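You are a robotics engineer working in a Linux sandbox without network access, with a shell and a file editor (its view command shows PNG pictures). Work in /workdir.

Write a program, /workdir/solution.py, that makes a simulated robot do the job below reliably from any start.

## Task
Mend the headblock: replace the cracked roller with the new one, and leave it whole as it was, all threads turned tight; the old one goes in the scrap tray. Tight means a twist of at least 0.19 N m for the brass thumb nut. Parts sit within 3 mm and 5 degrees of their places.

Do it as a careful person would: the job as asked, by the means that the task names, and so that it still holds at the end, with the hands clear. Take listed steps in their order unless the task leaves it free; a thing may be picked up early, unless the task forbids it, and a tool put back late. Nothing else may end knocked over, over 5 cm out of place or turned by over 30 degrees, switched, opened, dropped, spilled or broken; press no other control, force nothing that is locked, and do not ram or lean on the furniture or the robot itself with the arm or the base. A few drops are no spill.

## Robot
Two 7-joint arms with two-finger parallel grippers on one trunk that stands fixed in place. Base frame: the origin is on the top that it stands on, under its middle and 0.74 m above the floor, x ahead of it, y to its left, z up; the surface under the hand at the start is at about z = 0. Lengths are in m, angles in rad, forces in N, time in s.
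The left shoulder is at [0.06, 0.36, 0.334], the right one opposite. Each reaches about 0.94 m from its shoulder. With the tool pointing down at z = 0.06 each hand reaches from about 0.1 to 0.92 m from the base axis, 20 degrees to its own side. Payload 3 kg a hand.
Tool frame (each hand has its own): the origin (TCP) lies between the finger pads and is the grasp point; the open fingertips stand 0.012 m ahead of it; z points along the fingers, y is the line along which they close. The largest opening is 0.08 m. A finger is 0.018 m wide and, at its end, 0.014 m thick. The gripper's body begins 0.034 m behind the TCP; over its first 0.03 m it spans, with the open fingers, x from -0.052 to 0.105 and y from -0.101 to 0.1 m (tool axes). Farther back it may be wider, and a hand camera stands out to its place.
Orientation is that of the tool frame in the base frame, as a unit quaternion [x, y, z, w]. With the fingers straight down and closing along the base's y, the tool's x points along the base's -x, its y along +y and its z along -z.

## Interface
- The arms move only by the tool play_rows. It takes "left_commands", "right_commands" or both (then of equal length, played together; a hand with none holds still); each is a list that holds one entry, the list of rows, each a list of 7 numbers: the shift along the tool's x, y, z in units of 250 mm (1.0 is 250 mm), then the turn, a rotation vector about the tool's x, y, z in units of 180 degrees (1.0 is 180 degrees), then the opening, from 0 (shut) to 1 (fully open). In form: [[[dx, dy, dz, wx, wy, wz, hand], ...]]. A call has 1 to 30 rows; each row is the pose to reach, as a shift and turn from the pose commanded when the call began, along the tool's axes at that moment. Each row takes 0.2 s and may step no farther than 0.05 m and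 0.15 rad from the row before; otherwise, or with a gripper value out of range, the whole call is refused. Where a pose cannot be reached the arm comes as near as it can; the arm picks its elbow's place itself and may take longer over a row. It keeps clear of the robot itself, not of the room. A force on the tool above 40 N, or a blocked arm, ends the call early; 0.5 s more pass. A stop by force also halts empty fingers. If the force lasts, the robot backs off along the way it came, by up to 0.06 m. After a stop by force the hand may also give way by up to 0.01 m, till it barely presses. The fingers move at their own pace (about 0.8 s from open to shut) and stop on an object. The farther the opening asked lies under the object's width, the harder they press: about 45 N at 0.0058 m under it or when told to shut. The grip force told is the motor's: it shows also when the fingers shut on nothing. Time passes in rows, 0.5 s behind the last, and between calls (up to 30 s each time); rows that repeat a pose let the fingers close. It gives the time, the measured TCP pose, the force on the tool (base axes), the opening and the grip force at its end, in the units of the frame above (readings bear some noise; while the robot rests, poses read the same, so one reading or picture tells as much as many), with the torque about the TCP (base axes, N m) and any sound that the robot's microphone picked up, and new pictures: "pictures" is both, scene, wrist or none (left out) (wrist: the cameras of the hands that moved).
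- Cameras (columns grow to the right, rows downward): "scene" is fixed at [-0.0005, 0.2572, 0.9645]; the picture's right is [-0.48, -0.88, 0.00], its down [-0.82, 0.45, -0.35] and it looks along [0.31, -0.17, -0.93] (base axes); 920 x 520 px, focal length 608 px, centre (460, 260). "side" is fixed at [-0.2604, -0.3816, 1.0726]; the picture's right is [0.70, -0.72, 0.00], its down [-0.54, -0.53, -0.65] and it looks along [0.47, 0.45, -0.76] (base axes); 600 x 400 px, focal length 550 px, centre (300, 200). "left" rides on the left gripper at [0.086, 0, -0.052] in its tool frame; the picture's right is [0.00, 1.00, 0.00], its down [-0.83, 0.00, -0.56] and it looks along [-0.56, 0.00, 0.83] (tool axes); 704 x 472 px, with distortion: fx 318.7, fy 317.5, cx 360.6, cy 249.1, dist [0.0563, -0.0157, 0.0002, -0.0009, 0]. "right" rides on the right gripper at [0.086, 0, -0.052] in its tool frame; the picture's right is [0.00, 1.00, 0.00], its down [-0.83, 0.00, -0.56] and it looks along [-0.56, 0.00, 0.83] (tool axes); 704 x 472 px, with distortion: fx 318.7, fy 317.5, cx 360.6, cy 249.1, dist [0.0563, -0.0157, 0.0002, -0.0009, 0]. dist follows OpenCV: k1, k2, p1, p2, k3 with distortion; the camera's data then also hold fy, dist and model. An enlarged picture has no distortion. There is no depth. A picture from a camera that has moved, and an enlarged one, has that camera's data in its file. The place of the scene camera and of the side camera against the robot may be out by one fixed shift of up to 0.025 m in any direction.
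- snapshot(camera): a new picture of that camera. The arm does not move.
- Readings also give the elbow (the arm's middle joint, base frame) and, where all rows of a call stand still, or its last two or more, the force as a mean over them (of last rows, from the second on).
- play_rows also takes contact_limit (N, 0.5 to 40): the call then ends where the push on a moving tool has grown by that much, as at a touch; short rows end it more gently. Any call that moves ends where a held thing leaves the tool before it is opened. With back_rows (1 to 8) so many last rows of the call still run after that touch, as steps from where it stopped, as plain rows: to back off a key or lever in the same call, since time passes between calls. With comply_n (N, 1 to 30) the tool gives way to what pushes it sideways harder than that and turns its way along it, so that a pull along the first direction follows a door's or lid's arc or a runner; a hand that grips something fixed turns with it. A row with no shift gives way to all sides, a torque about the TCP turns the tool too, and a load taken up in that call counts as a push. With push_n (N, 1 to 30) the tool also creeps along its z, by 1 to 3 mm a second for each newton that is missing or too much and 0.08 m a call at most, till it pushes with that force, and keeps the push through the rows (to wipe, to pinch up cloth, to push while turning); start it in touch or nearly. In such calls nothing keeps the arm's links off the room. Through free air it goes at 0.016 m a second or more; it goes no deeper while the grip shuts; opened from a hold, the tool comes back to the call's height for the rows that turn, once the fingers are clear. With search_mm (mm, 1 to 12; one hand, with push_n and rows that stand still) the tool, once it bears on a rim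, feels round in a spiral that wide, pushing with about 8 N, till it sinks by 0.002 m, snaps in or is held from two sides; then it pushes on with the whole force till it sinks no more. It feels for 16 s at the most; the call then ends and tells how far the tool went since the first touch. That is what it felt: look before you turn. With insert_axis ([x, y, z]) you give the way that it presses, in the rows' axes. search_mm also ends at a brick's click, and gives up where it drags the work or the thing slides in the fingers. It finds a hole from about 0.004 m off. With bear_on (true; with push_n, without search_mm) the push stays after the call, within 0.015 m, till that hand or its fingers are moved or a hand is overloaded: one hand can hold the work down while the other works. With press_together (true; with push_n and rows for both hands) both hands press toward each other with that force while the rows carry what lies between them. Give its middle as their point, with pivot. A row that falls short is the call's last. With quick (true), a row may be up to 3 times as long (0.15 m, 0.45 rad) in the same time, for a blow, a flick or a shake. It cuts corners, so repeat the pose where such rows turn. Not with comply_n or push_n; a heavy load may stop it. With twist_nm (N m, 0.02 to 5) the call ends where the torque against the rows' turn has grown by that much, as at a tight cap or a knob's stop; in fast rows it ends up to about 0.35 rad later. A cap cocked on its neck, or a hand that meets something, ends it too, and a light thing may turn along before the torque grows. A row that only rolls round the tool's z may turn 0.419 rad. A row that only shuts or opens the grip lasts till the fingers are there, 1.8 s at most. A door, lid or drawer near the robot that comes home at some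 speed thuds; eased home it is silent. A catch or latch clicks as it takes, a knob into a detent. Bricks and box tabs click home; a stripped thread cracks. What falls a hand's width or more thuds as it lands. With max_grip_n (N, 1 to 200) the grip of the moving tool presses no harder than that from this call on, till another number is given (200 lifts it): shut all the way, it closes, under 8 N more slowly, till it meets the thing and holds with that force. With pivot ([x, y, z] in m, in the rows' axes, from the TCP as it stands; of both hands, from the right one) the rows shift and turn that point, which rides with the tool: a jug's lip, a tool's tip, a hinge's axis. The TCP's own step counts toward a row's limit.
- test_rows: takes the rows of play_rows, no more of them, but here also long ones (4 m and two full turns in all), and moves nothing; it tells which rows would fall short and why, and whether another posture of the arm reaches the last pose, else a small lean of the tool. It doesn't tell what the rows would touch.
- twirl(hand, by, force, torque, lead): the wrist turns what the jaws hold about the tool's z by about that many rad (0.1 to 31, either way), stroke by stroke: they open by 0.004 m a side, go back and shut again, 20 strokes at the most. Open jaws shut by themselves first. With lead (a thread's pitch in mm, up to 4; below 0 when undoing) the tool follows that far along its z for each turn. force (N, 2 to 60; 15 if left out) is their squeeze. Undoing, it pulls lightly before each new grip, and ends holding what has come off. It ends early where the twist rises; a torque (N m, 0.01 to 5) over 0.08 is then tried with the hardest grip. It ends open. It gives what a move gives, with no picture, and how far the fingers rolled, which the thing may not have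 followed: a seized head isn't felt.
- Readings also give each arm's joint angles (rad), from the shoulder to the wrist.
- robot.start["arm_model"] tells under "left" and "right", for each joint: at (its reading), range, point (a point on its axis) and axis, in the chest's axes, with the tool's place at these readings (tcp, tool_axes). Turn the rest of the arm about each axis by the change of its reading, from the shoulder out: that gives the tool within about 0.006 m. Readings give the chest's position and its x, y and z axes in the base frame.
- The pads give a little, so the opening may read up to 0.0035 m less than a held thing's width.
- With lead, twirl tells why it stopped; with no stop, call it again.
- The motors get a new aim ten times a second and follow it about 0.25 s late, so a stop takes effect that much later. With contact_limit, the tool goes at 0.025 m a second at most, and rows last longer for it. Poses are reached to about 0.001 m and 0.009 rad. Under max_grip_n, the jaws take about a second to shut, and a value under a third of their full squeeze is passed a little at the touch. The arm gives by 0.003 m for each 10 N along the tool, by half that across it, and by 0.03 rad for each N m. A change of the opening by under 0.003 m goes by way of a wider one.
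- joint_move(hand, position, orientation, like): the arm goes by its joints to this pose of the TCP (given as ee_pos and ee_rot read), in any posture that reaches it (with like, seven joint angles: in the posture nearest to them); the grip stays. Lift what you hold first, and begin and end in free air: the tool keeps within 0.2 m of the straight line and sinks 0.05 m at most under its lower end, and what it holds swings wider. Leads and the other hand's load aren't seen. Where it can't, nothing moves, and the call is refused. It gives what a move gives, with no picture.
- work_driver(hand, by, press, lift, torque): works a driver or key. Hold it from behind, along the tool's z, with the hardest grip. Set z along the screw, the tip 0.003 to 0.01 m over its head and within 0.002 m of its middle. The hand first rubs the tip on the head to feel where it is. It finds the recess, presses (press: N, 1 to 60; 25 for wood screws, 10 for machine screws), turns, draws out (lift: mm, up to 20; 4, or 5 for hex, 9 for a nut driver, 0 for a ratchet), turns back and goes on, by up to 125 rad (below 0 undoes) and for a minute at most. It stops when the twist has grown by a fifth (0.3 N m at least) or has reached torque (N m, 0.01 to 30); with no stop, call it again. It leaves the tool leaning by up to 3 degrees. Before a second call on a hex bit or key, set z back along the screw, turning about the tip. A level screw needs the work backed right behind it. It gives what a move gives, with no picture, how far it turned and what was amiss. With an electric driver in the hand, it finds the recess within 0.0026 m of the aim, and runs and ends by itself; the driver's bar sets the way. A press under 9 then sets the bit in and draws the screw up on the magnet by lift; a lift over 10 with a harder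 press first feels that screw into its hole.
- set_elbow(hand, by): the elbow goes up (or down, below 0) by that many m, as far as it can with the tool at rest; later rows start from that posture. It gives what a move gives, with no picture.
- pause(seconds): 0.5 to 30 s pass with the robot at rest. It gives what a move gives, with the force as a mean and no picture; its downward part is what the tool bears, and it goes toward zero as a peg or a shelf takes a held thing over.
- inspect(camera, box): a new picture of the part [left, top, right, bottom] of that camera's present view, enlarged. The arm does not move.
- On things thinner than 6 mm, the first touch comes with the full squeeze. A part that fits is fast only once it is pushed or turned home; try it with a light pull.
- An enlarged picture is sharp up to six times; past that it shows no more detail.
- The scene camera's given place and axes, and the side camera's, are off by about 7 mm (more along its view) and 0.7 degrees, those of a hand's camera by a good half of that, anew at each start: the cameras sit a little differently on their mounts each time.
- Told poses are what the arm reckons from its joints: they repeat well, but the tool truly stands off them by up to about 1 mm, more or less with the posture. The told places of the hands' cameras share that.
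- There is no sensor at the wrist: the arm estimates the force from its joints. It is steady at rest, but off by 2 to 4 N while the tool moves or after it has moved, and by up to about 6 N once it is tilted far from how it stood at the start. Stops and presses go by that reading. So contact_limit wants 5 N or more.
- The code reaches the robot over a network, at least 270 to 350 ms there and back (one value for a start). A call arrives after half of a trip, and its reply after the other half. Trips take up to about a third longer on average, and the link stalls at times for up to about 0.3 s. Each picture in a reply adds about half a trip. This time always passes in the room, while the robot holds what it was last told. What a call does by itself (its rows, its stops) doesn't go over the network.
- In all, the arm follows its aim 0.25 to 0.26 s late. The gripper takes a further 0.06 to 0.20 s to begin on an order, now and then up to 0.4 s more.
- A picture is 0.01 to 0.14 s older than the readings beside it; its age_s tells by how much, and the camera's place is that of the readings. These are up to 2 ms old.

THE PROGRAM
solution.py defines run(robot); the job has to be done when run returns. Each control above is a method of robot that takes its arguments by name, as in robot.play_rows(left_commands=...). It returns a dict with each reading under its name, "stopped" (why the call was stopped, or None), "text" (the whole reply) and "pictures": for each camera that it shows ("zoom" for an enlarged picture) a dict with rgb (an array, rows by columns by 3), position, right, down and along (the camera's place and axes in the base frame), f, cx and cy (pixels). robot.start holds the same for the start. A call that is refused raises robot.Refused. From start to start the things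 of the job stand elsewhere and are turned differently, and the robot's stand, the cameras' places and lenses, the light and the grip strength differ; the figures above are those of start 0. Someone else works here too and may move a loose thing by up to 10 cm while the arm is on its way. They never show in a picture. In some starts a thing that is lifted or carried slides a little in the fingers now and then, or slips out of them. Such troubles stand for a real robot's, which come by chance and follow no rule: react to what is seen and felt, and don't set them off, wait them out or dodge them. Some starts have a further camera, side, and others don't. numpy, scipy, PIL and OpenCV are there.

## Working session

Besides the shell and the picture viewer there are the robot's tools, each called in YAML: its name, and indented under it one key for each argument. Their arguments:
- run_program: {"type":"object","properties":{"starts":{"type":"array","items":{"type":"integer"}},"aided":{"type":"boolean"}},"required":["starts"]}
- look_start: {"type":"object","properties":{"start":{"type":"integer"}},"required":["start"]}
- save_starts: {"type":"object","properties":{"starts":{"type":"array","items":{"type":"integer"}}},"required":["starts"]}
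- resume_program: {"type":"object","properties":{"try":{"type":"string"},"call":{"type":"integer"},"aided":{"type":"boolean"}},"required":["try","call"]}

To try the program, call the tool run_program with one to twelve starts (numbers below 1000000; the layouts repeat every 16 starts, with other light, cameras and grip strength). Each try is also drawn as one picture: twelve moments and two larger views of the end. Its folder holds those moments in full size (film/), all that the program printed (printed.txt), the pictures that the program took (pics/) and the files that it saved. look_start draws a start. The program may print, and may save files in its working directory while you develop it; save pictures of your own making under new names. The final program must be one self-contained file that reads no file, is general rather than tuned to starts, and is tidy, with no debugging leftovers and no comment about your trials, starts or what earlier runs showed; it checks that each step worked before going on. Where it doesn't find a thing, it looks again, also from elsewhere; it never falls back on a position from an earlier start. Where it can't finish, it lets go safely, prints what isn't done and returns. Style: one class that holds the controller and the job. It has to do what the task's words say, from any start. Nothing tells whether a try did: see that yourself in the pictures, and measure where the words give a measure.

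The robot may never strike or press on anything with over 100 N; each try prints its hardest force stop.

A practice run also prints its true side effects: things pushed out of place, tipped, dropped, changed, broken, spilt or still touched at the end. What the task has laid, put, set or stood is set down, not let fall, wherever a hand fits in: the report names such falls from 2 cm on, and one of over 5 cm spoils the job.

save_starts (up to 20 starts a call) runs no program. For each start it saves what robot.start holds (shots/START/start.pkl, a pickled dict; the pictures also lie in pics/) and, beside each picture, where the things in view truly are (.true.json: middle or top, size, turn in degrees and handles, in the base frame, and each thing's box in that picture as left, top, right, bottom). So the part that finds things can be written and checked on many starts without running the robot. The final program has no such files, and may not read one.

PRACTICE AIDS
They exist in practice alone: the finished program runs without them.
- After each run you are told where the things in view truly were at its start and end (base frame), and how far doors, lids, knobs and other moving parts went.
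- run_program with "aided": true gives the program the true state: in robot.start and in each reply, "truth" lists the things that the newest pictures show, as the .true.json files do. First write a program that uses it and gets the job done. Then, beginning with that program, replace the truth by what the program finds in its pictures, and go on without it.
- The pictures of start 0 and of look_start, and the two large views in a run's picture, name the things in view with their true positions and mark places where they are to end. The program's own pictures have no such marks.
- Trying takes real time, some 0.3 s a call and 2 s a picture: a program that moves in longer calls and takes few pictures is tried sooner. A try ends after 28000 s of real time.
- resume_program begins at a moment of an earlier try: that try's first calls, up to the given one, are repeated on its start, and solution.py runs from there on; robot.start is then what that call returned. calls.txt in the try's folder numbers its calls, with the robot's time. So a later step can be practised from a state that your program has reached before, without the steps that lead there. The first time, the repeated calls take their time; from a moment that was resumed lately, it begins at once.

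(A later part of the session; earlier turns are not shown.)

```bash
cd /workdir && wc -l dev/*.py solution.py && cat dev/d_job.py
```

```text
   189 dev/a_geom.py
   461 dev/b_vision.py
    69 dev/base.py
     6 dev/build.py
   258 dev/c_motion.py
   727 dev/d_job.py
    23 dev/e1.py
     9 dev/e10.py
    14 dev/e11.py
    23 dev/e12.py
    34 dev/e13.py
    22 dev/e2.py
    32 dev/e3.py
    28 dev/e4.py
    20 dev/e5.py
    33 dev/e6.py
    28 dev/e7.py
    15 dev/e8.py
    44 dev/e9.py
    17 dev/e_dev.py
     9 dev/ed.py
     4 dev/f_run.py
    31 dev/k1.py
    50 dev/kin.py
    71 dev/lib.py
    12 dev/mont.py
     9 dev/moved.py
     8 dev/pk2png.py
     8 dev/truth.py
    11 dev/undef.py
  1659 solution.py
  3924 total
    # ------------------------------------------------------------ what stands where

    def seat_of(self, part):
        bearing = bearing_of(self.block)
        if part is self.cover:
            bearing = self.cover_bearing + wrapped(bearing - self.cover_bearing, np.pi)
        return placed(carried(self.block, part.seat + part.proud * UP), spun(bearing))

    def pose_of(self, part):
        return self.seat_of(part) if part.seated else part.pose

    def floor_at(self, point):
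        trays = ((SCRAP_TRAY, self.scrap_tray), (SPARES_TRAY, self.spares_tray))
        return TRAY_FLOOR * any(pose and over(point, shape, pose) for shape, pose in trays)

    def stands_well(self, part):
        """Whether a loose part stands upright on the table or in a tray."""
        bottom = part.pose.at[2] - part.shape.half[2]
        return tilt_of(part.pose) < 0.12 and abs(bottom - self.floor_at(part.pose.at)) < 0.0035

    def tops(self, *without):
        """Points on the tops of all that the hand has to miss."""
        things = [(BLOCK, self.block), (LEAFLET, self.leaflet), (SCRAP_TRAY, self.scrap_tray), (SPARES_TRAY, self.spares_tray)]
        things += [(part.shape, self.pose_of(part)) for part in self.parts if self.block and part is not self.held]
        things = [(shape, pose) for shape, pose in things if pose]
        levels = np.cumprod(~self.empty, axis=2).sum(2)
        others = (ROOM[:, :, 0] + 0.015 * levels[..., None] * UP)[levels > 0]
        for shape, pose in things:
            others = others[~over(others, shape, pose, 0.02)]
        skipped = [self.pose_of(part).at for part in without]
        return np.vstack([others] + [carried(pose, shape.tops) for shape, pose in things
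                                     if not any(np.array_equal(pose.at, at) for at in skipped)])

    # ------------------------------------------------------------ looking

    def look(self):
        """A view from the working hand. It also brings up to date how a held part sits in the fingers."""
        view = view_of(self.call('snapshot', camera=self.hand)['pictures'][self.hand], self.mounts[self.hand])
        self.shot = getattr(self, 'shot', 0) + 1; self.note('look', self.shot, self.measured().at)  # dev
        self.record()  # dev
        tool = self.measured()
        for side in (-1, 1):
            hide(view, carried(tool, finger_corners(self.reading('gripper_width'), side)))
        self.check_hold()
        if self.held:
            found = in_fingers(view, self.held.shape, tool, self.grip)
            self.note('grip', self.held.name, 'q %.2f' % found.quality, np.kron(np.eye(2), tool.axes.T) @ gap_between(joined(tool, self.grip), found) * [1e3, 1e3, 1e3, 57, 57, 57], 'w', self.reading('gripper_width'), self.true(self.held, found))  # dev
            if found.quality > 0.45:
                self.grip = within(tool, found)
            hide(view, carried(joined(tool, self.grip), corners_of(self.held.shape)))
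        self.empty |= seen_empty(view)
        return view

    def look_down_on(self, point, height, yaw=None, ahead=0.0):
        """A view of the point from about that height, with the camera looking toward yaw if one is given."""
        yaws = np.radians(np.arange(0, 360, 30)) if yaw is None else yaw + np.radians([0, -15, 15, -30, 30])
        wanted = yaw_of(self.aim.axes) if yaw is None else yaw
        choices = [(turn, lift, back) for turn in yaws for lift in (0, 0.04, 0.09) for back in (0, 0.04, 0.08)]
        poses = [[placed(at_height(point, height + lift) + (ahead - back) * heading(turn), pointing_down(turn))]
                 for turn, lift, back in choices]
        costs = [0.005 * abs(wrapped(turn - wanted)) + 0.1 * (lift + back) for turn, lift, back in choices]
        tops = self.tops()
        self.go(self.plans(poses, costs, tops, FULL_OPENING), tops)
        return self.look()

    def look_around(self, point):
        """Views of the point from two or more sides."""
        views, first = [], yaw_of(self.aim.axes)
        self.openings[self.hand] = FULL_OPENING
        for turn in np.radians([0, 80, -80, 180]):
            if len(views) < 3:
                with suppress(NoWay):
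                    views.append(self.look_down_on(point, 0.16, first + turn))
        return views

    def believable(self, found, shape, least):
        """The good sightings, leaving out what is only printed on the leaflet."""
        self.note('sight', [name for name, value in globals().items() if value is shape], *['| %s c%.2f q%.2f t%.0f' % (pose.at, pose.colour, pose.quality, np.degrees(tilt_of(pose))) for pose in found])  # dev
        return [pose for pose in found if pose.merit > least
                and (shape is LEAFLET or not self.leaflet or not over(pose.at, LEAFLET, self.leaflet))]

    def sight(self, views, shape, middle, reach, yaws, least):
        return self.believable(sightings(views, shape, middle, reach, yaws), shape, least)

    def survey(self, stations=STATIONS):
        """Looks over the whole table from high up."""
        self.openings[self.hand] = FULL_OPENING
        self.shift(at_height(self.aim.at, max(self.aim.at[2], 0.2 if self.leaflet else 0.38)))
        tops, self.views = self.tops(), []
        self.empty[:] = False
        for point, yaw, lean in stations:
            pose = placed(np.multiply(point, (1, self.arm.side, 1)), pointing_down(*np.radians([self.arm.side * yaw, lean])))
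            plans = self.plans([[pose]], [0], tops, FULL_OPENING)
            if plans and self.travel(plans[0], tops):
                self.views.append(self.look())
        if not self.views:
            raise Trouble('the camera gets no view of the table')
        self.map_table()

    def map_table(self):
        half_turn = np.radians(np.arange(0, 180, 8))
        for name, shape, yaws in (('leaflet', LEAFLET, np.radians(np.arange(-160, -19, 4))),
                                  ('scrap_tray', SCRAP_TRAY, half_turn), ('spares_tray', SPARES_TRAY, half_turn)):
            found = [pose for pose in self.sight(self.views, shape, TABLE, TABLE_REACH, yaws, 0.15) if pose.colour > 0.65]
            if found:
                setattr(self, name, found[0])

    def block_shape(self):
        if not self.cover.seated:
            return BLOCK
        return closed_block([nut.seat + nut.proud * UP if nut.seated else None for nut in self.nuts])

    def find_block(self, views, reach=0.14):
        """Looks for the headblock around its last place, and either way round if it is open; tells whether it showed."""
        shape, ways = self.block_shape(), [0.0] if self.cover.seated else [0.0, np.pi]
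        views = self.apart_from_others(None, views)
        found = max((refined(views, shape, placed(self.block.at, spun(way) @ self.block.axes), 0.003, turn=0.02) for way in ways),
                    key=lambda pose: pose.support)
        if found.quality < 0.8:
            yaws = np.add.outer(ways, bearing_of(self.block) + np.radians(np.arange(-48, 49, 4))).ravel()
            for pose in self.sight(views, shape, self.block.at, reach, yaws, 0.12):
                if pose.colour > 0.55 and pose.support > 1.1 * found.support:
                    found = pose
        self.note('block', 'q %.2f s %.0f' % (found.quality, found.support), found.at, (found.at - self.block.at) * 1e3, 'turn %.2f' % np.degrees(wrapped(bearing_of(found) - bearing_of(self.block))), self.true(SimpleNamespace(name='headblock'), found))  # dev
        if found.quality < 0.35:
            return False
        if found.axes[:, 0] @ self.block.axes[:, 0] < 0:
            self.nuts.reverse()
            self.nuts[0].seat, self.nuts[1].seat = self.nuts[1].seat, self.nuts[0].seat
        self.block = placed(at_height(found.at, 0), found.axes)
        return True

    def apart_from_others(self, part, views):
        """The views without the other round parts, which could be taken for the part (None: for the headblock)."""
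        others = [other for other in self.parts if other.shape.rounds and other is not part and other is not self.held]
        others = [other for other in others if (part and (other.shape is NUT or not self.cover.seated) if other.seated
                                                else other.pose and not other.lost)]
        return [without(view, [carried(self.pose_of(other), corners_of(other.shape)) for other in others]) for view in views]

    def place_at(self, part, pose):
        """Notes where a part lies; of its two like ends, each stays the one that it was."""
        turn = wrapped(bearing_of(pose) - bearing_of(part.pose)) if part.pose else 0.0
        part.pose = placed(pose.at, pose.axes @ spun(np.pi * (abs(turn) > np.pi / 2)))

    def find_upright(self, part, views, middle, reach):
        """Looks for a part that stands on the table or in a tray; tells whether it showed."""
        shape = part.shape
        views, middle = self.apart_from_others(part, views), at_height(middle, shape.half[2] + TRAY_FLOOR / 2)
        found = self.believable(sightings(views, shape, middle, reach, shape.yaws, TRAY_FLOOR / 2), shape, 0.3)
        if not found:
            return False
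        best = min((pose for pose in found if pose.merit > 0.7 * found[0].merit), key=lambda pose: apart(pose.at, middle))
        best = placed(at_height(best.at, self.floor_at(best.at) + shape.half[2]), best.axes)
< truncated lines 215-507 >
...nut again."""
        nut, count = self.held, int(np.ceil(abs(turn) / 0.3))
        start = self.grasp_pose(nut, placed(at_height(axis, NUT_SEAT + nut.proud), np.eye(3)), yaw_of(self.aim.axes))
        poses = [placed(start.at, spun(share * turn) @ start.axes) for share in np.arange(count + 1) / count]
        self.play([self.aim] + poses + [poses[-1]] * 2, [0.037] * (count + 3) + [0.0], touching=True)
        self.note('regrip', self.reading('gripper_width'), self.measured().at, self.reading('wrist_force'), self.reading('wrist_torque')[2])  # dev
        if not NUT.widths[0] < self.reading('gripper_width') < NUT.widths[1]:
            raise Trouble('the fingers lost the nut')

    def proud_of(self, nut):
        """How far the nut in the fingers stands above its seat: as reckoned, unless it is plainly seen otherwise."""
        seen = joined(self.measured(), self.grip).at[2] - NUT_SEAT
        self.note('proud', seen * 1e3, nut.proud * 1e3)  # dev
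        return nut.proud if abs(seen - nut.proud) < 0.0025 else seen

    def comes_away(self, nut):
        """Raises the nut a little, if it looks undone, and tells whether the cover stays behind."""
        start, cover = self.aim, self.measure(self.cover, [self.look()], 0.002)
        if self.proud_of(nut) < THREAD:
            return False
        risen = self.shift(start.at + 0.005 * UP, step=0.003, touching=True, contact_limit=9)
        stayed = fit([self.look()], COVER, cover, [0.0005] * 3 + [0] * 3)
        self.note('away', risen, 'q %.2f -> %.2f' % (cover.quality, stayed.quality), (stayed.at - cover.at) * 1e3, self.reading('wrist_force'))  # dev
        if risen and stayed.quality > 0.6 * cover.quality and stayed.at[2] < cover.at[2] + 0.0015:
            return True
        self.shift(start.at, step=0.003, touching=True)
        return False

    def unscrew(self, nut):
        """Undoes the nut, stroke by stroke, and ends holding it just over its thread."""
        swing = self.fetch(nut, strokes=1)
        axis, undone, rise = self.aim.at, self.proud_of(nut), PITCH * swing / (2 * np.pi)
        for _ in range(int(3 * THREAD / rise)):
            if not self.roll(swing, np.clip(THREAD - undone, 0, rise)):
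                raise Trouble('the nut does not turn')
            undone += rise
            nut.proud = np.clip(undone, 0, THREAD)
            if undone > THREAD + 0.0009:
                if self.comes_away(nut):
                    return
                undone = nut.proud = np.clip(self.proud_of(nut), 0, THREAD - 0.0005)
            self.regrip(-swing, axis)
        raise Trouble('the nut does not come off')

    def screw_tight(self, nut):
        """Turns the nut down until it is tight: the twist stays high, or the nut's corners force the jaws apart."""
        swing = self.fetch(nut, strokes=-1)
        axis, height, left = self.aim.at, self.proud_of(nut), swing
        if height > THREAD + 0.003:
            nut.seated, nut.proud = False, THREAD
            raise Trouble('the nut is not on its thread')
        idle, twists, narrowest = [self.reading('wrist_torque')[2]], None, self.reading('gripper_width')
        while height > -0.003:
            nut.proud = np.clip(height, 0, THREAD)
            if left < 0.04:
                self.regrip(swing, axis)
                idle.append(self.reading('wrist_torque')[2])
                left = swing
            before, feeling = yaw_of(self.aim.axes), twists is not None
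            turn = min(left, 0.06) if feeling else left
            drop = min(nut.proud, PITCH * turn / (2 * np.pi))
            whole = self.roll(-turn, -drop, **({} if feeling else {'twist_nm': 0.26}))
            if not whole:
                turn = np.clip((before - yaw_of(self.aim.axes) + 0.1) % (2 * np.pi) - 0.1, 0, turn)
            left, height = left - turn, height - PITCH * turn / (2 * np.pi)
            twist, width = self.reading('wrist_torque')[2] - np.median(idle), self.reading('gripper_width')
            self.note('turn', whole, 'h %.2f' % (height * 1e3), 'twist %.2f' % twist, 'base %.2f' % np.median(idle), feeling, width, self.reading('wrist_force'), [(t['centre'][2], t['yaw']) for t in self.state.get('truth', []) if 'nut' in t['name']])  # dev
            narrowest = min(narrowest, width)
            if feeling or not whole or twist > 0.26:
                twists = (twists or []) + [twist]
                if len(twists) > 2 and np.mean(twists[-3:]) > (0.2 if width > narrowest + 0.0007 else 0.33):
                    nut.proud = 0.0
                    return
                if len(twists) > 5 and np.mean(twists[-6:]) < 0.08:
                    twists = None
        raise Trouble('the nut does not get tight')

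    # ------------------------------------------------------------ putting parts on their pins

    def look_beside_cover(self):
        """A view of the open headblock past the cover in the hand."""
        tool = self.tool_for(self.seat_of(self.cover))
        poses = [[placed(at_height(tool.at, height) + aside * tool.axes[:, 1], tool.axes)]
                 for aside in (-0.1, 0.1) for height in (0.12, 0.15)]
        tops = self.tops()
        self.go(self.plans(poses, [0, 0.003] * 2, tops, 0.05), tops)
        return self.look()

    def hover_over_seat(self, part):
        """Brings the held part over its seat. Returns the pose that it is to have there, measured afresh."""
        for _ in range(4):
            views = [self.look_beside_cover()] if part is self.cover else []
            if views and not self.find_block(views):
                break
            planned, seat = self.block, self.seat_of(part)
            yaws = [bearing_of(seat)] if part is self.cover else self.yaws_for(part, seat, True)
            tool, _ = self.approach([self.tool_for(placed(seat.at, spun(yaw))) for yaw in yaws], part, 0.05)
            yaw = bearing_of(joined(tool, self.grip))
            views.append(self.look())
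            if not self.find_block(views, 0.003 if part is self.cover else 0.14):
                break
            turn = wrapped(bearing_of(self.block) - bearing_of(planned))
            if apart(self.block.at, planned.at) > 0.008 or abs(turn) > 0.1:
                continue
            seat = self.seat_of(part)
            if part.shape is not NUT:
                return seat if part is self.cover else placed(seat.at, spun(yaw + turn))
            stud = refined(views, STUD, placed(at_height(seat.at, 0), np.eye(3)), 0.0015)
            self.note('stud', 'q %.2f' % stud.quality, stud.at, (stud.at - seat.at)[:2] * 1e3)  # dev
            return placed(at_height(stud.at if stud.quality > 0.4 else seat.at, seat.at[2]), spun(yaw))
        raise Trouble(f'the seat of the {part.name} does not show')

    def mount_part(self, part):
        """Lowers the held part over its pin or pins, feeling round for them if it catches, and lets go of it there."""
        def gap():
            return joined(self.measured(), self.grip).at[2] - seat.at[2]

        pin = {NUT_SEAT: 0.0065, COVER_SEAT: 0.016, ROLLER_SEAT: 0.026}[part.seat[2]]
        for _ in range(3):
            seat = self.hover_over_seat(part)
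            goal = self.tool_for(seat)
            self.shift(goal.at + (pin + 0.01) * UP, goal.axes)
            if self.lower(goal, 0.004, 0.003) > 0.002:
                self.look()
                if 0.002 < gap() < pin + 0.004:
                    self.play([self.aim] * 2, touching=True, push_n=8, search_mm=4)
                    self.aims[self.hand] = self.measured()
                    self.look()
                    self.note('felt', 'gap %.1f' % (gap() * 1e3), (self.measured().at - goal.at) * 1e3)  # dev
            if abs(gap()) < 0.0032:
                self.record()  # dev
                self.release(0.008)
                part.seated = True
                return
            self.shift(at_height(self.aim.at, goal.at[2] + pin + 0.015), step=0.008, touching=True)
        raise Trouble(f'the {part.name} does not go on')

    def check_seated(self, part):
        """Backs away from the part and makes sure by eye that it sits on its seat."""
        views = []
        for rise in (0.04, 0.08):
            self.shift(self.aim.at + rise * UP)
            views.append(self.look())
        seat = self.seat_of(part)
        found = refined(views, part.shape, seat, 0.002, 0.003, 0.01 * (part is self.cover), 0.02)
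        self.note('seated', part.name, 'q %.2f' % found.quality, (found.at - seat.at) * 1e3, 'tilt %.1f' % np.degrees(tilt_of(found)), self.true(part, found))  # dev
        if found.quality < 0.4 or abs(found.at[2] - seat.at[2]) > 0.0028:
            part.pose, part.seated, part.lost = seat, False, True
            raise Trouble(f'the {part.name} does not sit right')

    # ------------------------------------------------------------ the steps of the job

    def seat_place(self, part):
        return self.seat_of(part).at, ROOM_TO_TURN if part.shape is NUT else ROOM_TO_GRASP

    def choose_hand(self, *places):
        """Goes on with the arm that lies better for the places."""
        if self.ease(OTHER[self.hand], places) > self.ease(self.hand, places):
            self.change_hands()
        if self.hand not in self.calibrated:
            self.calibrate_camera()

    def take_off(self, part):
        if part.seated:
            self.choose_hand(self.seat_place(part))
            self.unscrew(part) if part.shape is NUT else self.fetch(part)
            self.lift()
            self.set_aside()

    def find_open_block(self):
        if not self.find_block([self.look_down_on(self.block.at, 0.18)]):
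            self.search(self.old_roller)

    def find_scrap_tray(self):
        """Finds the scrap tray; returns a view of it from above."""
        for stations in (None,) if self.held else (None, STATIONS, MORE_STATIONS):
            if stations:
                self.survey(stations)
            if self.scrap_tray:
                view = self.look_down_on(self.scrap_tray.at, 0.13 if self.held else 0.18)
                found = self.sight([view], SCRAP_TRAY, self.scrap_tray.at, 0.14, np.radians(np.arange(0, 180, 8)), 0.2)
                if found and found[0].colour > 0.65:
                    self.scrap_tray = found[0]
                    return view
        raise Trouble('the scrap tray is not to be seen')

    def in_scrap_tray(self):
        pose = self.old_roller.pose
        return self.scrap_tray and over(pose.at, SCRAP_TRAY, self.scrap_tray, -0.008) and pose.at[2] < 0.026

    def is_scrapped(self):
        """Looks into the scrap tray; tells whether the cracked roller lies in it."""
        roller, views = self.old_roller, [self.find_scrap_tray()]
        if roller.seated:
            return False
        found = self.find_upright(roller, views, self.scrap_tray.at, 0.06) or self.find_fallen(roller, views, self.scrap_tray.at, 0.06)
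        return found and self.in_scrap_tray()

    def scrap_old_roller(self):
        if self.is_scrapped():
            return
        self.choose_hand((self.pose_of(self.old_roller).at, ROOM_TO_GRASP), (self.scrap_tray.at, ROOM_TO_LEAN))
        self.fetch(self.old_roller)
        self.lift()
        self.find_scrap_tray()
        spots = np.array([(x, y, TRAY_FLOOR) for x, y in ((0, 0), (-0.02, 0), (0.02, 0), (0, -0.015), (0, 0.015))])
        places = [(spot, yaw, lean) for spot in carried(self.scrap_tray, spots)
                  for yaw in np.radians(np.arange(0, 360, 30)) for lean in (0, 0.2, 0.4)]
        costs = [0.1 * apart(spot, self.scrap_tray.at) + 0.02 * lean for spot, _, lean in places]
        if not self.put_down(places, costs, 'red') or not self.is_scrapped():
            raise Trouble('the cracked roller is not in the scrap tray')

    def put_on(self, part):
        if not part.seated:
            self.choose_hand((part.pose.at, ROOM_TO_GRASP), self.seat_place(part))
            self.fetch(part)
            self.lift()
            self.mount_part(part)
            if part.shape is not NUT:
                self.check_seated(part)

    def do_up(self, nut):
        self.put_on(nut)
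        self.choose_hand(self.seat_place(nut))
        self.screw_tight(nut)
        self.release()
        self.check_seated(nut)

    def let_go(self):
        """Sets down what the hand carries and gets the hand clear."""
        with suppress(Trouble):
            if self.held and not self.held.seated:
                self.shift(self.aim.at + 0.03 * UP, step=0.005, contact_limit=9)
                self.set_aside()
        with suppress(Trouble):
            if part := self.held:
                if not part.seated:
                    self.lower(placed(at_height(self.aim.at, FINGERTIP), self.aim.axes))
                self.release()
                part.lost = not part.seated
        with suppress(Trouble):
            if self.openings[self.hand] == 0 and self.reading('gripper_width') > 0.003:
                self.set_jaws(min(self.reading('gripper_width') + 0.01, FULL_OPENING))
            self.shift(at_height(self.aim.at, max(self.aim.at[2], 0.16)))

    def attempt(self, name, step, *arguments):
        """Does a step. After a trouble it looks over the table again and starts afresh. Tells whether it got done."""
        for troubles in range(8):
            try:
                self.note('STEP', name)  # dev
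                if troubles and step != self.prepare:
                    self.survey()
                    self.find_block(self.views, 0.25)
                for part in self.parts:
                    if part.lost:
                        self.recover(part)
                step(*arguments)
                self.shunned = None
                return True
            except Trouble as trouble:
                print(f'{name}: {trouble}.')
                self.note('TROUBLE', trouble)  # dev
                self.shunned = self.hand if isinstance(trouble, NoWay) else None
                self.let_go()
        return False

    def mend(self):
        steps = [('find the headblock', self.prepare),
                 ('take off the first nut', self.take_off, self.nuts[0]),
                 ('take off the second nut', self.take_off, self.nuts[1]),
                 ('take off the cover', self.take_off, self.cover),
                 ('look into the headblock', self.find_open_block),
                 ('put the cracked roller in the scrap tray', self.scrap_old_roller),
                 ('put the new roller on', self.put_on, self.new_roller),
                 ('put the cover on', self.put_on, self.cover),
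                 ('do up the first nut', self.do_up, self.nuts[0]),
                 ('do up the second nut', self.do_up, self.nuts[1]),
                 ('see that the cracked roller is still in the tray', self.scrap_old_roller)]
        while steps and self.attempt(*steps[0]):
            steps.pop(0)
        self.let_go()
        print('Not done: ' + '; '.join(step[0] for step in steps) if steps else 'The headblock is mended.')
```

```bash
cd /workdir && sed -n 140,440p dev/d_job.py
```

```text
    def place_at(self, part, pose):
        """Notes where a part lies; of its two like ends, each stays the one that it was."""
        turn = wrapped(bearing_of(pose) - bearing_of(part.pose)) if part.pose else 0.0
        part.pose = placed(pose.at, pose.axes @ spun(np.pi * (abs(turn) > np.pi / 2)))

    def find_upright(self, part, views, middle, reach):
        """Looks for a part that stands on the table or in a tray; tells whether it showed."""
        shape = part.shape
        views, middle = self.apart_from_others(part, views), at_height(middle, shape.half[2] + TRAY_FLOOR / 2)
        found = self.believable(sightings(views, shape, middle, reach, shape.yaws, TRAY_FLOOR / 2), shape, 0.3)
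        if not found:
            return False
        best = min((pose for pose in found if pose.merit > 0.7 * found[0].merit), key=lambda pose: apart(pose.at, middle))
        best = placed(at_height(best.at, self.floor_at(best.at) + shape.half[2]), best.axes)
        self.place_at(part, refined(views, shape, best, 0.003, turn=0.02 * (shape is COVER)))
        return True

    def find_fallen(self, part, views, middle, reach):
        """Looks for a part that may lie anyhow; tells whether it showed."""
        found = self.believable(tumbled(self.apart_from_others(part, views), part.shape, middle, reach), part.shape, 0.4)
        if found:
            self.place_at(part, found[0])
            if part.shape.rounds and part.shape is not NUT and tilt_of(part.pose) > np.pi / 2:
                part.pose.axes = part.pose.axes @ turned([np.pi, 0, 0])
        return bool(found)

    def measure(self, part, views, span):
        """The part's pose, fitted afresh near its last one."""
        level = part.seated or self.stands_well(part)
        rise = 0.006 if part.seated and part.shape is NUT else 0.001 if level else 0.002
        return refined(views, part.shape, self.pose_of(part), span, rise, 0.015 * (part is self.cover), 0 if level else 0.03)

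    def find(self, part, views):
        """Looks for a part around its last place; tells whether it showed."""
        if part.seated:
            return self.find_block(views)
        if self.stands_well(part) and self.find_upright(part, views, part.pose.at, 0.14):
            return True
        return self.measure(part, views, 0.003).quality > 0.45

    def search(self, part):
        """Looks for a part all over the table, from more places if need be."""
        for stations in (STATIONS, MORE_STATIONS):
            self.survey(stations)
            block_shows = self.find_block(self.views, 0.25)
            if block_shows if part.seated else self.find_upright(part, self.views, TABLE, TABLE_REACH):
                return
            if not part.seated and self.find_fallen(part, self.views, TABLE, TABLE_REACH):
                return
        raise Trouble(f'the {part.name} is not to be seen')

    def calibrate_camera(self):
        """Finds how the camera sits on the hand by looking at the headblock from all sides."""
        shape, views, guesses = self.block_shape(), [], []
        self.mounts[self.hand][:] = 0
        front = wrapped(bearing_of(self.block) + np.pi / 2, np.pi)
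        for turn, height, ahead in CALIBRATION_STATIONS:
            with suppress(NoWay):
                view = self.look_down_on(self.block.at, height, front + self.arm.side * np.radians(turn), ahead)
                view, = self.apart_from_others(None, [view])
                yaws = bearing_of(self.block) + np.radians(np.arange(-32, 33, 4))
                found = [pose for rise in (0, -0.012, 0.012)
                         for pose in sightings([view], shape, self.block.at + rise * UP, 0.13, yaws, 0.006)]
                for pose in sorted(self.believable(found, shape, 0.3), key=lambda pose: -pose.support)[:1]:
                    self.block = placed(at_height(pose.at, 0), pose.axes)
                    views.append(view)
                    guesses.append(pose)
        if len(views) < 4:
            raise NoWay('the camera gets too few views of the headblock')
        block = calibrate(views, shape, guesses)
        qualities = [fit([view], shape, block, np.zeros(6), rounds=1).quality for view in views]
        self.note('MOUNT', np.degrees(self.mounts[self.hand][:3]), self.mounts[self.hand][3:] * 1e3, np.array(qualities), np.array([guess.quality for guess in guesses]), block.at)  # dev
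        if any(quality < 0.75 * guess.quality for quality, guess in zip(qualities, guesses)):
            self.mounts[self.hand][:] = 0
            raise Trouble('the views of the headblock disagree')
        self.block = block
        self.calibrated.add(self.hand)

    def prepare(self):
        """Parks the left arm and finds the headblock and the things around it."""
        self.hand = 'left'
        self.park()
        self.hand = 'right'
        for stations in (STATIONS, MORE_STATIONS):
            self.survey(stations)
            found = self.sight(self.views, self.block_shape(), TABLE, TABLE_REACH, np.radians(np.arange(0, 180, 6)), 0.1)
            found = [pose for pose in found if pose.colour > 0.6]
            if found:
                break
        else:
            raise Trouble('the headblock is not to be seen')
        self.block = found[0]
        self.calibrate_camera()
        self.cover_bearing = bearing_of(self.block)
        self.map_table()
        if not self.find_upright(self.new_roller, self.views, TABLE, TABLE_REACH):
            self.search(self.new_roller)

    # ------------------------------------------------------------ taking and putting down

    def lower(self, goal, beyond=0.0, step=0.005):
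        """Goes down to the goal, or a little beyond, till it touches; tells how far above the goal it ended."""
        self.shift(goal.at - beyond * UP, goal.axes, step, touching=True, contact_limit=6)
        gap = self.measured().at[2] - goal.at[2]
        self.note('lower', 'gap %.1f' % (gap * 1e3), 'off', ((self.measured().at - goal.at)[:2] * 1e3).round(1), self.reading('wrist_force'))  # dev
        return gap

    def grasp_pose(self, part, pose, yaw):
        """Where the tool holds the part well, with the fingertips short of what the part lies on."""
        half = part.shape.half[2]
        above = half if tilt_of(pose) < 0.5 else 0.004
        return placed(pose.at + max(above + 0.0005, FINGERTIP + 0.002 - depth_of(part.shape, pose.axes)) * UP, pointing_down(yaw))

    def yaws_for(self, part, pose, on_seat):
        """The yaws of the hand at which its fingers fit around the part; the top of a tipped one is to face the camera."""
        if part is self.cover:
            return bearing_of(pose) + np.array([0, np.pi])
        if part.shape is not NUT and on_seat:
            return bearing_of(self.block) + np.radians([55, 62, 70, 235, 242, 250])
        tilt, away = tilt_of(pose), np.arctan2(-pose.axes[1, 2], -pose.axes[0, 2])
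        if 0.2 < tilt < np.pi - 0.2:
            either_way = tilt < 0.4 or part.shape is not NUT and tilt > 1.3
            return away + np.radians([0, -8, 8] + [180, 172, 188] * int(either_way))
        return np.radians(np.arange(0, 360, 22.5))

    def approach(self, poses, part, height, strokes=0):
        """Travels to that height over one of the poses. With strokes (1: undoing, -1: doing up) the hand
        is given the widest swing that there is room for. Returns the pose and that swing."""
        tops, opening = self.tops(*([] if part is self.held else [part])), 2 * part.shape.half[1] + 0.012
        if strokes:
            tops = tops[~over(tops, BLOCK, self.block)]
        ranked = []
        for eighths in (6, 5, 4, 3, 2, 1) if strokes else (0,):
            turns = strokes * np.arange(1, 2 * eighths + 1) * np.pi / 8
            sequences = [[raised(pose, height), raised(pose, 0.03), pose] + [placed(pose.at, spun(turn) @ pose.axes) for turn in turns]
                         for pose in poses]
            costs = [0.001 * abs(wrapped(yaw_of(pose.axes) - yaw_of(self.aim.axes))) + 0.002 * (6 - eighths) for pose in poses]
            plans = self.plans(sequences, costs, tops, opening)
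            for plan in plans:
                plan.swing = eighths * np.pi / 4
            ranked = sorted(ranked + plans[:2 if strokes else 6], key=lambda plan: -plan.score)
            if len(ranked) > 3 and min(ranked[0].margin, ranked[0].room) > 0.012:
                break
        plan = self.go(ranked, self.tops())
        return plan.poses[2], plan.swing

    def close_in(self, part, strokes):
        """Brings the open hand just over the part, wherever it is now. Returns its pose and the hand's swing there."""
        for _ in range(4):
            planned = self.pose_of(part)
            self.openings[self.hand] = 2 * part.shape.half[1] + (0.011 if part is self.old_roller and part.seated else 0.016)
            grasps = [self.grasp_pose(part, planned, yaw) for yaw in self.yaws_for(part, planned, part.seated)]
            grasp, swing = self.approach(grasps, part, 0.12, strokes)
            views = [self.look()]
            if not self.find(part, views):
                self.search(part)
                continue
            pose = self.pose_of(part)
            turn = wrapped(bearing_of(pose) - bearing_of(planned)) * (part.seated or part is self.cover)
            if apart(pose.at, planned.at) > 0.012 or abs(turn) > 0.15:
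                continue
            hover = raised(self.grasp_pose(part, pose, yaw_of(grasp.axes) + turn), 0.04)
            self.shift(hover.at, hover.axes)
            views.append(self.look())
            found = self.measure(part, views, 0.002)
            self.note('fetch', part.name, 'q %.2f' % found.quality, found.at, (found.at - pose.at) * 1e3, self.true(part, found))  # dev
            if fit(views[1:], part.shape, found, np.zeros(6), rounds=1).quality > 0.35 and found.quality > 0.45:
                return found, swing
        part.pose, part.seated, part.lost = self.pose_of(part), False, True
        raise Trouble(f'the {part.name} is not where it seemed to be')

    def fetch(self, part, strokes=0):
        """Finds the part and shuts the fingers on it. Returns the swing that the hand has there."""
        found, swing = self.close_in(part, strokes)
        yaw = yaw_of(self.aim.axes)
        if part is self.cover:
            yaw += wrapped(bearing_of(found) - yaw, np.pi)
        grasp = self.grasp_pose(part, found, yaw)
        self.shift(grasp.at + 0.022 * UP, grasp.axes)
        if self.lower(grasp) > 0.0018 and self.lower(grasp) > 0.0018:
            raise Trouble(f'the fingers meet something beside the {part.name}')
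        width = self.set_jaws(0.0, max_grip_n=UNDOING_SQUEEZE if strokes > 0 else SQUEEZE)
        self.note('width', width, self.reading('finger_force'), self.reading('wrist_force'))  # dev
        if not part.shape.widths[0] < width < part.shape.widths[1]:
            raise Trouble(f'the fingers missed the {part.name}')
        tipped = np.arctan2(found.axes[:, 2] @ heading(yaw), found.axes[2, 2])
        other_end = part is self.cover and abs(wrapped(bearing_of(found) - yaw)) > np.pi / 2
        part.pose = placed(found.at, spun(yaw) @ turned([0, tipped, 0]) @ spun(np.pi * other_end))
        self.held, self.grip = part, within(placed(self.measured().at, grasp.axes), part.pose)
        self.grip.at[1] = 0.0
        return swing

    def lift(self):
        """Takes the held part up, slowly and feeling, as it may be on a pin."""
        part, start = self.held, self.aim.at
        was_seated, part.seated = part.seated, False
        if not any(self.shift(start + 0.028 * UP, step=0.005, touching=True, contact_limit=9) for _ in range(2)):
            self.lower(placed(start, self.aim.axes))
            self.release()
            part.seated = was_seated
            raise Trouble(f'the {part.name} sticks')

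    def tool_for(self, pose):
        """The pose of the tool that brings the held part to the given one."""
        axes = pose.axes @ self.grip.axes.T
        return placed(pose.at - axes @ self.grip.at, axes)

    def resting(self, point, yaw, lean):
        """The pose of the tool at which the held part touches down on the point, as upright as the hand can lean it."""
        shape, top = self.held.shape, self.grip.axes[:, 2]
        righting = wrapped(np.arctan2(top[0], -top[2]) - 0.35, 2 * np.pi if shape is NUT else np.pi) + 0.35
        axes = pointing_down(yaw, np.clip(righting + lean, -0.3, 0.75)) @ self.grip.axes
        tool = self.tool_for(placed(point + depth_of(shape, axes) * UP, axes))
        tips = carried(tool, [(x, 0, FINGERTIP) for x in (-0.009, 0.009)])
        return raised(tool, max(point[2] + 0.0005 - tips[:, 2].min(), 0))

    def release(self, by=0.012):
        part, self.held = self.held, None
        pose = joined(self.measured(), self.grip)
        part.pose, part.lost = placed(pose.at, spun(bearing_of(pose))), tilt_of(pose) > 0.5
        self.set_jaws(min(2 * part.shape.half[1] + by, FULL_OPENING))

    def free_places(self, shape, yaws):
        """Bare places on the table, near the headblock and well apart: (point, yaw, cost)."""
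        feet = [disc(0.1, 0, *arm.points[0, :2]) for arm in self.arms.values()] + [disc(0.07, 0)]
        tree = cKDTree(np.vstack([self.tops()] + feet)[:, :2])
        points = ROOM[12:50:2, 16:96:2, 0].reshape(-1, 3)
        shoulders = [apart(points, self.arms[hand].points[0]) for hand in (self.hand, OTHER[self.hand])]
        awkward = 0.03 * apart(points, self.block.at) + (0.3, 0.02) @ np.maximum(ROOM_TO_GRASP - np.array(shoulders), 0)
        spine = np.linspace(-1, 1, 7) * (shape.half[0] - shape.half[1])
        places = []
        for yaw in yaws:
            room = tree.query((points[:, None] + np.outer(spine, heading(yaw)))[..., :2])[0].min(1) - shape.half[1]
            costs = awkward + 0.5 * np.maximum(0.045 - room, 0) + np.where(room < 0.015, np.inf, 0)
            for _ in range(8):
                best = costs.argmin()
                if np.isfinite(costs[best]):
                    places.append((points[best], yaw, costs[best]))
                costs = np.where(apart(points, points[best]) < 0.05, np.inf, costs)
        return places

    def put_down(self, places, costs, shade):
        """Sets the held part down at the best of the places (point, yaw, lean), if the ground there shows that shade.
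        Tells whether it did; a place that is not free is noted as taken."""
        shape, tops = self.held.shape, self.tops()
        rests = [self.resting(*place) for place in places]
        costs = [cost + 0.001 * abs(wrapped(place[1] - yaw_of(self.aim.axes))) for place, cost in zip(places, costs)]
        plans = self.plans([[raised(rest, 0.04), raised(rest, 0.004)] for rest in rests], costs, tops, 2 * shape.half[1] + 0.012)
        place = places[self.go(plans, tops).index]
        spot = placed(place[0], spun(place[1]))
        ground = carried(spot, slab(shape.half[0] + 0.004, shape.half[1] + 0.004, 0))
        for _ in range(3 if shows(self.look(), ground, shade) else 0):
            rest = self.resting(*place)
            self.shift(rest.at + 0.016 * UP, rest.axes)
            if self.lower(rest, 0.004, 0.003) < 0.003:
                self.release()
                self.shift(self.aim.at + 0.05 * UP)
                return True
            self.look()
        self.shift(at_height(self.aim.at, self.resting(*place).at[2] + 0.04))
        self.empty[over(ROOM[:, :, 0], shape, spot, 0.01), :2] = False
        return False

    def set_aside(self):
        part, yaws = self.held, np.radians(np.arange(0, 360, 30))
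        for _ in range(4):
            if part is self.cover:
                places = self.free_places(COVER, yaws)
            else:
                places = [(point, yaw, cost) for point, _, cost in self.free_places(part.shape, [0.0]) for yaw in yaws]
            if places and self.put_down([(point, yaw, 0.0) for point, yaw, _ in places], [cost for _, _, cost in places], 'table'):
                return
        raise Trouble(f'there is no room for the {part.name}')

    def recover(self, part):
        """Finds a part that was lost. Unless it has come to rest in its place, it is stood upright on the table."""
        for _ in range(5):
            views = self.look_around(part.pose.at)
            if not self.find_fallen(part, views, part.pose.at, 0.15):
                self.search(part)
                continue
            part.lost = False
            off = part.pose.at - carried(self.block, part.seat)
            self.note('fallen', part.name, part.pose.at, 'tilt %.0f' % np.degrees(tilt_of(part.pose)), self.true(part, part.pose))  # dev
            if np.hypot(*off[:2]) < 0.004 and off[2] < 0.0028 + THREAD * (part.shape is NUT) and tilt_of(part.pose) < 0.1:
                part.seated, part.proud = True, np.clip(off[2], 0, THREAD) * (part.shape is NUT)
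                return
            if self.stands_well(part) or part is self.old_roller and self.in_scrap_tray():
                return
            self.choose_hand((part.pose.at, ROOM_TO_GRASP))
            self.fetch(part)
            self.lift()
            self.set_aside()
            if not part.lost:
                return
        raise Trouble(f'the {part.name} does not stand upright')

    # ------------------------------------------------------------ threads

    def roll(self, turn, rise, **limits):
        """Turns the hand slowly about its own axis, anticlockwise from above; tells whether it got all the way."""
```

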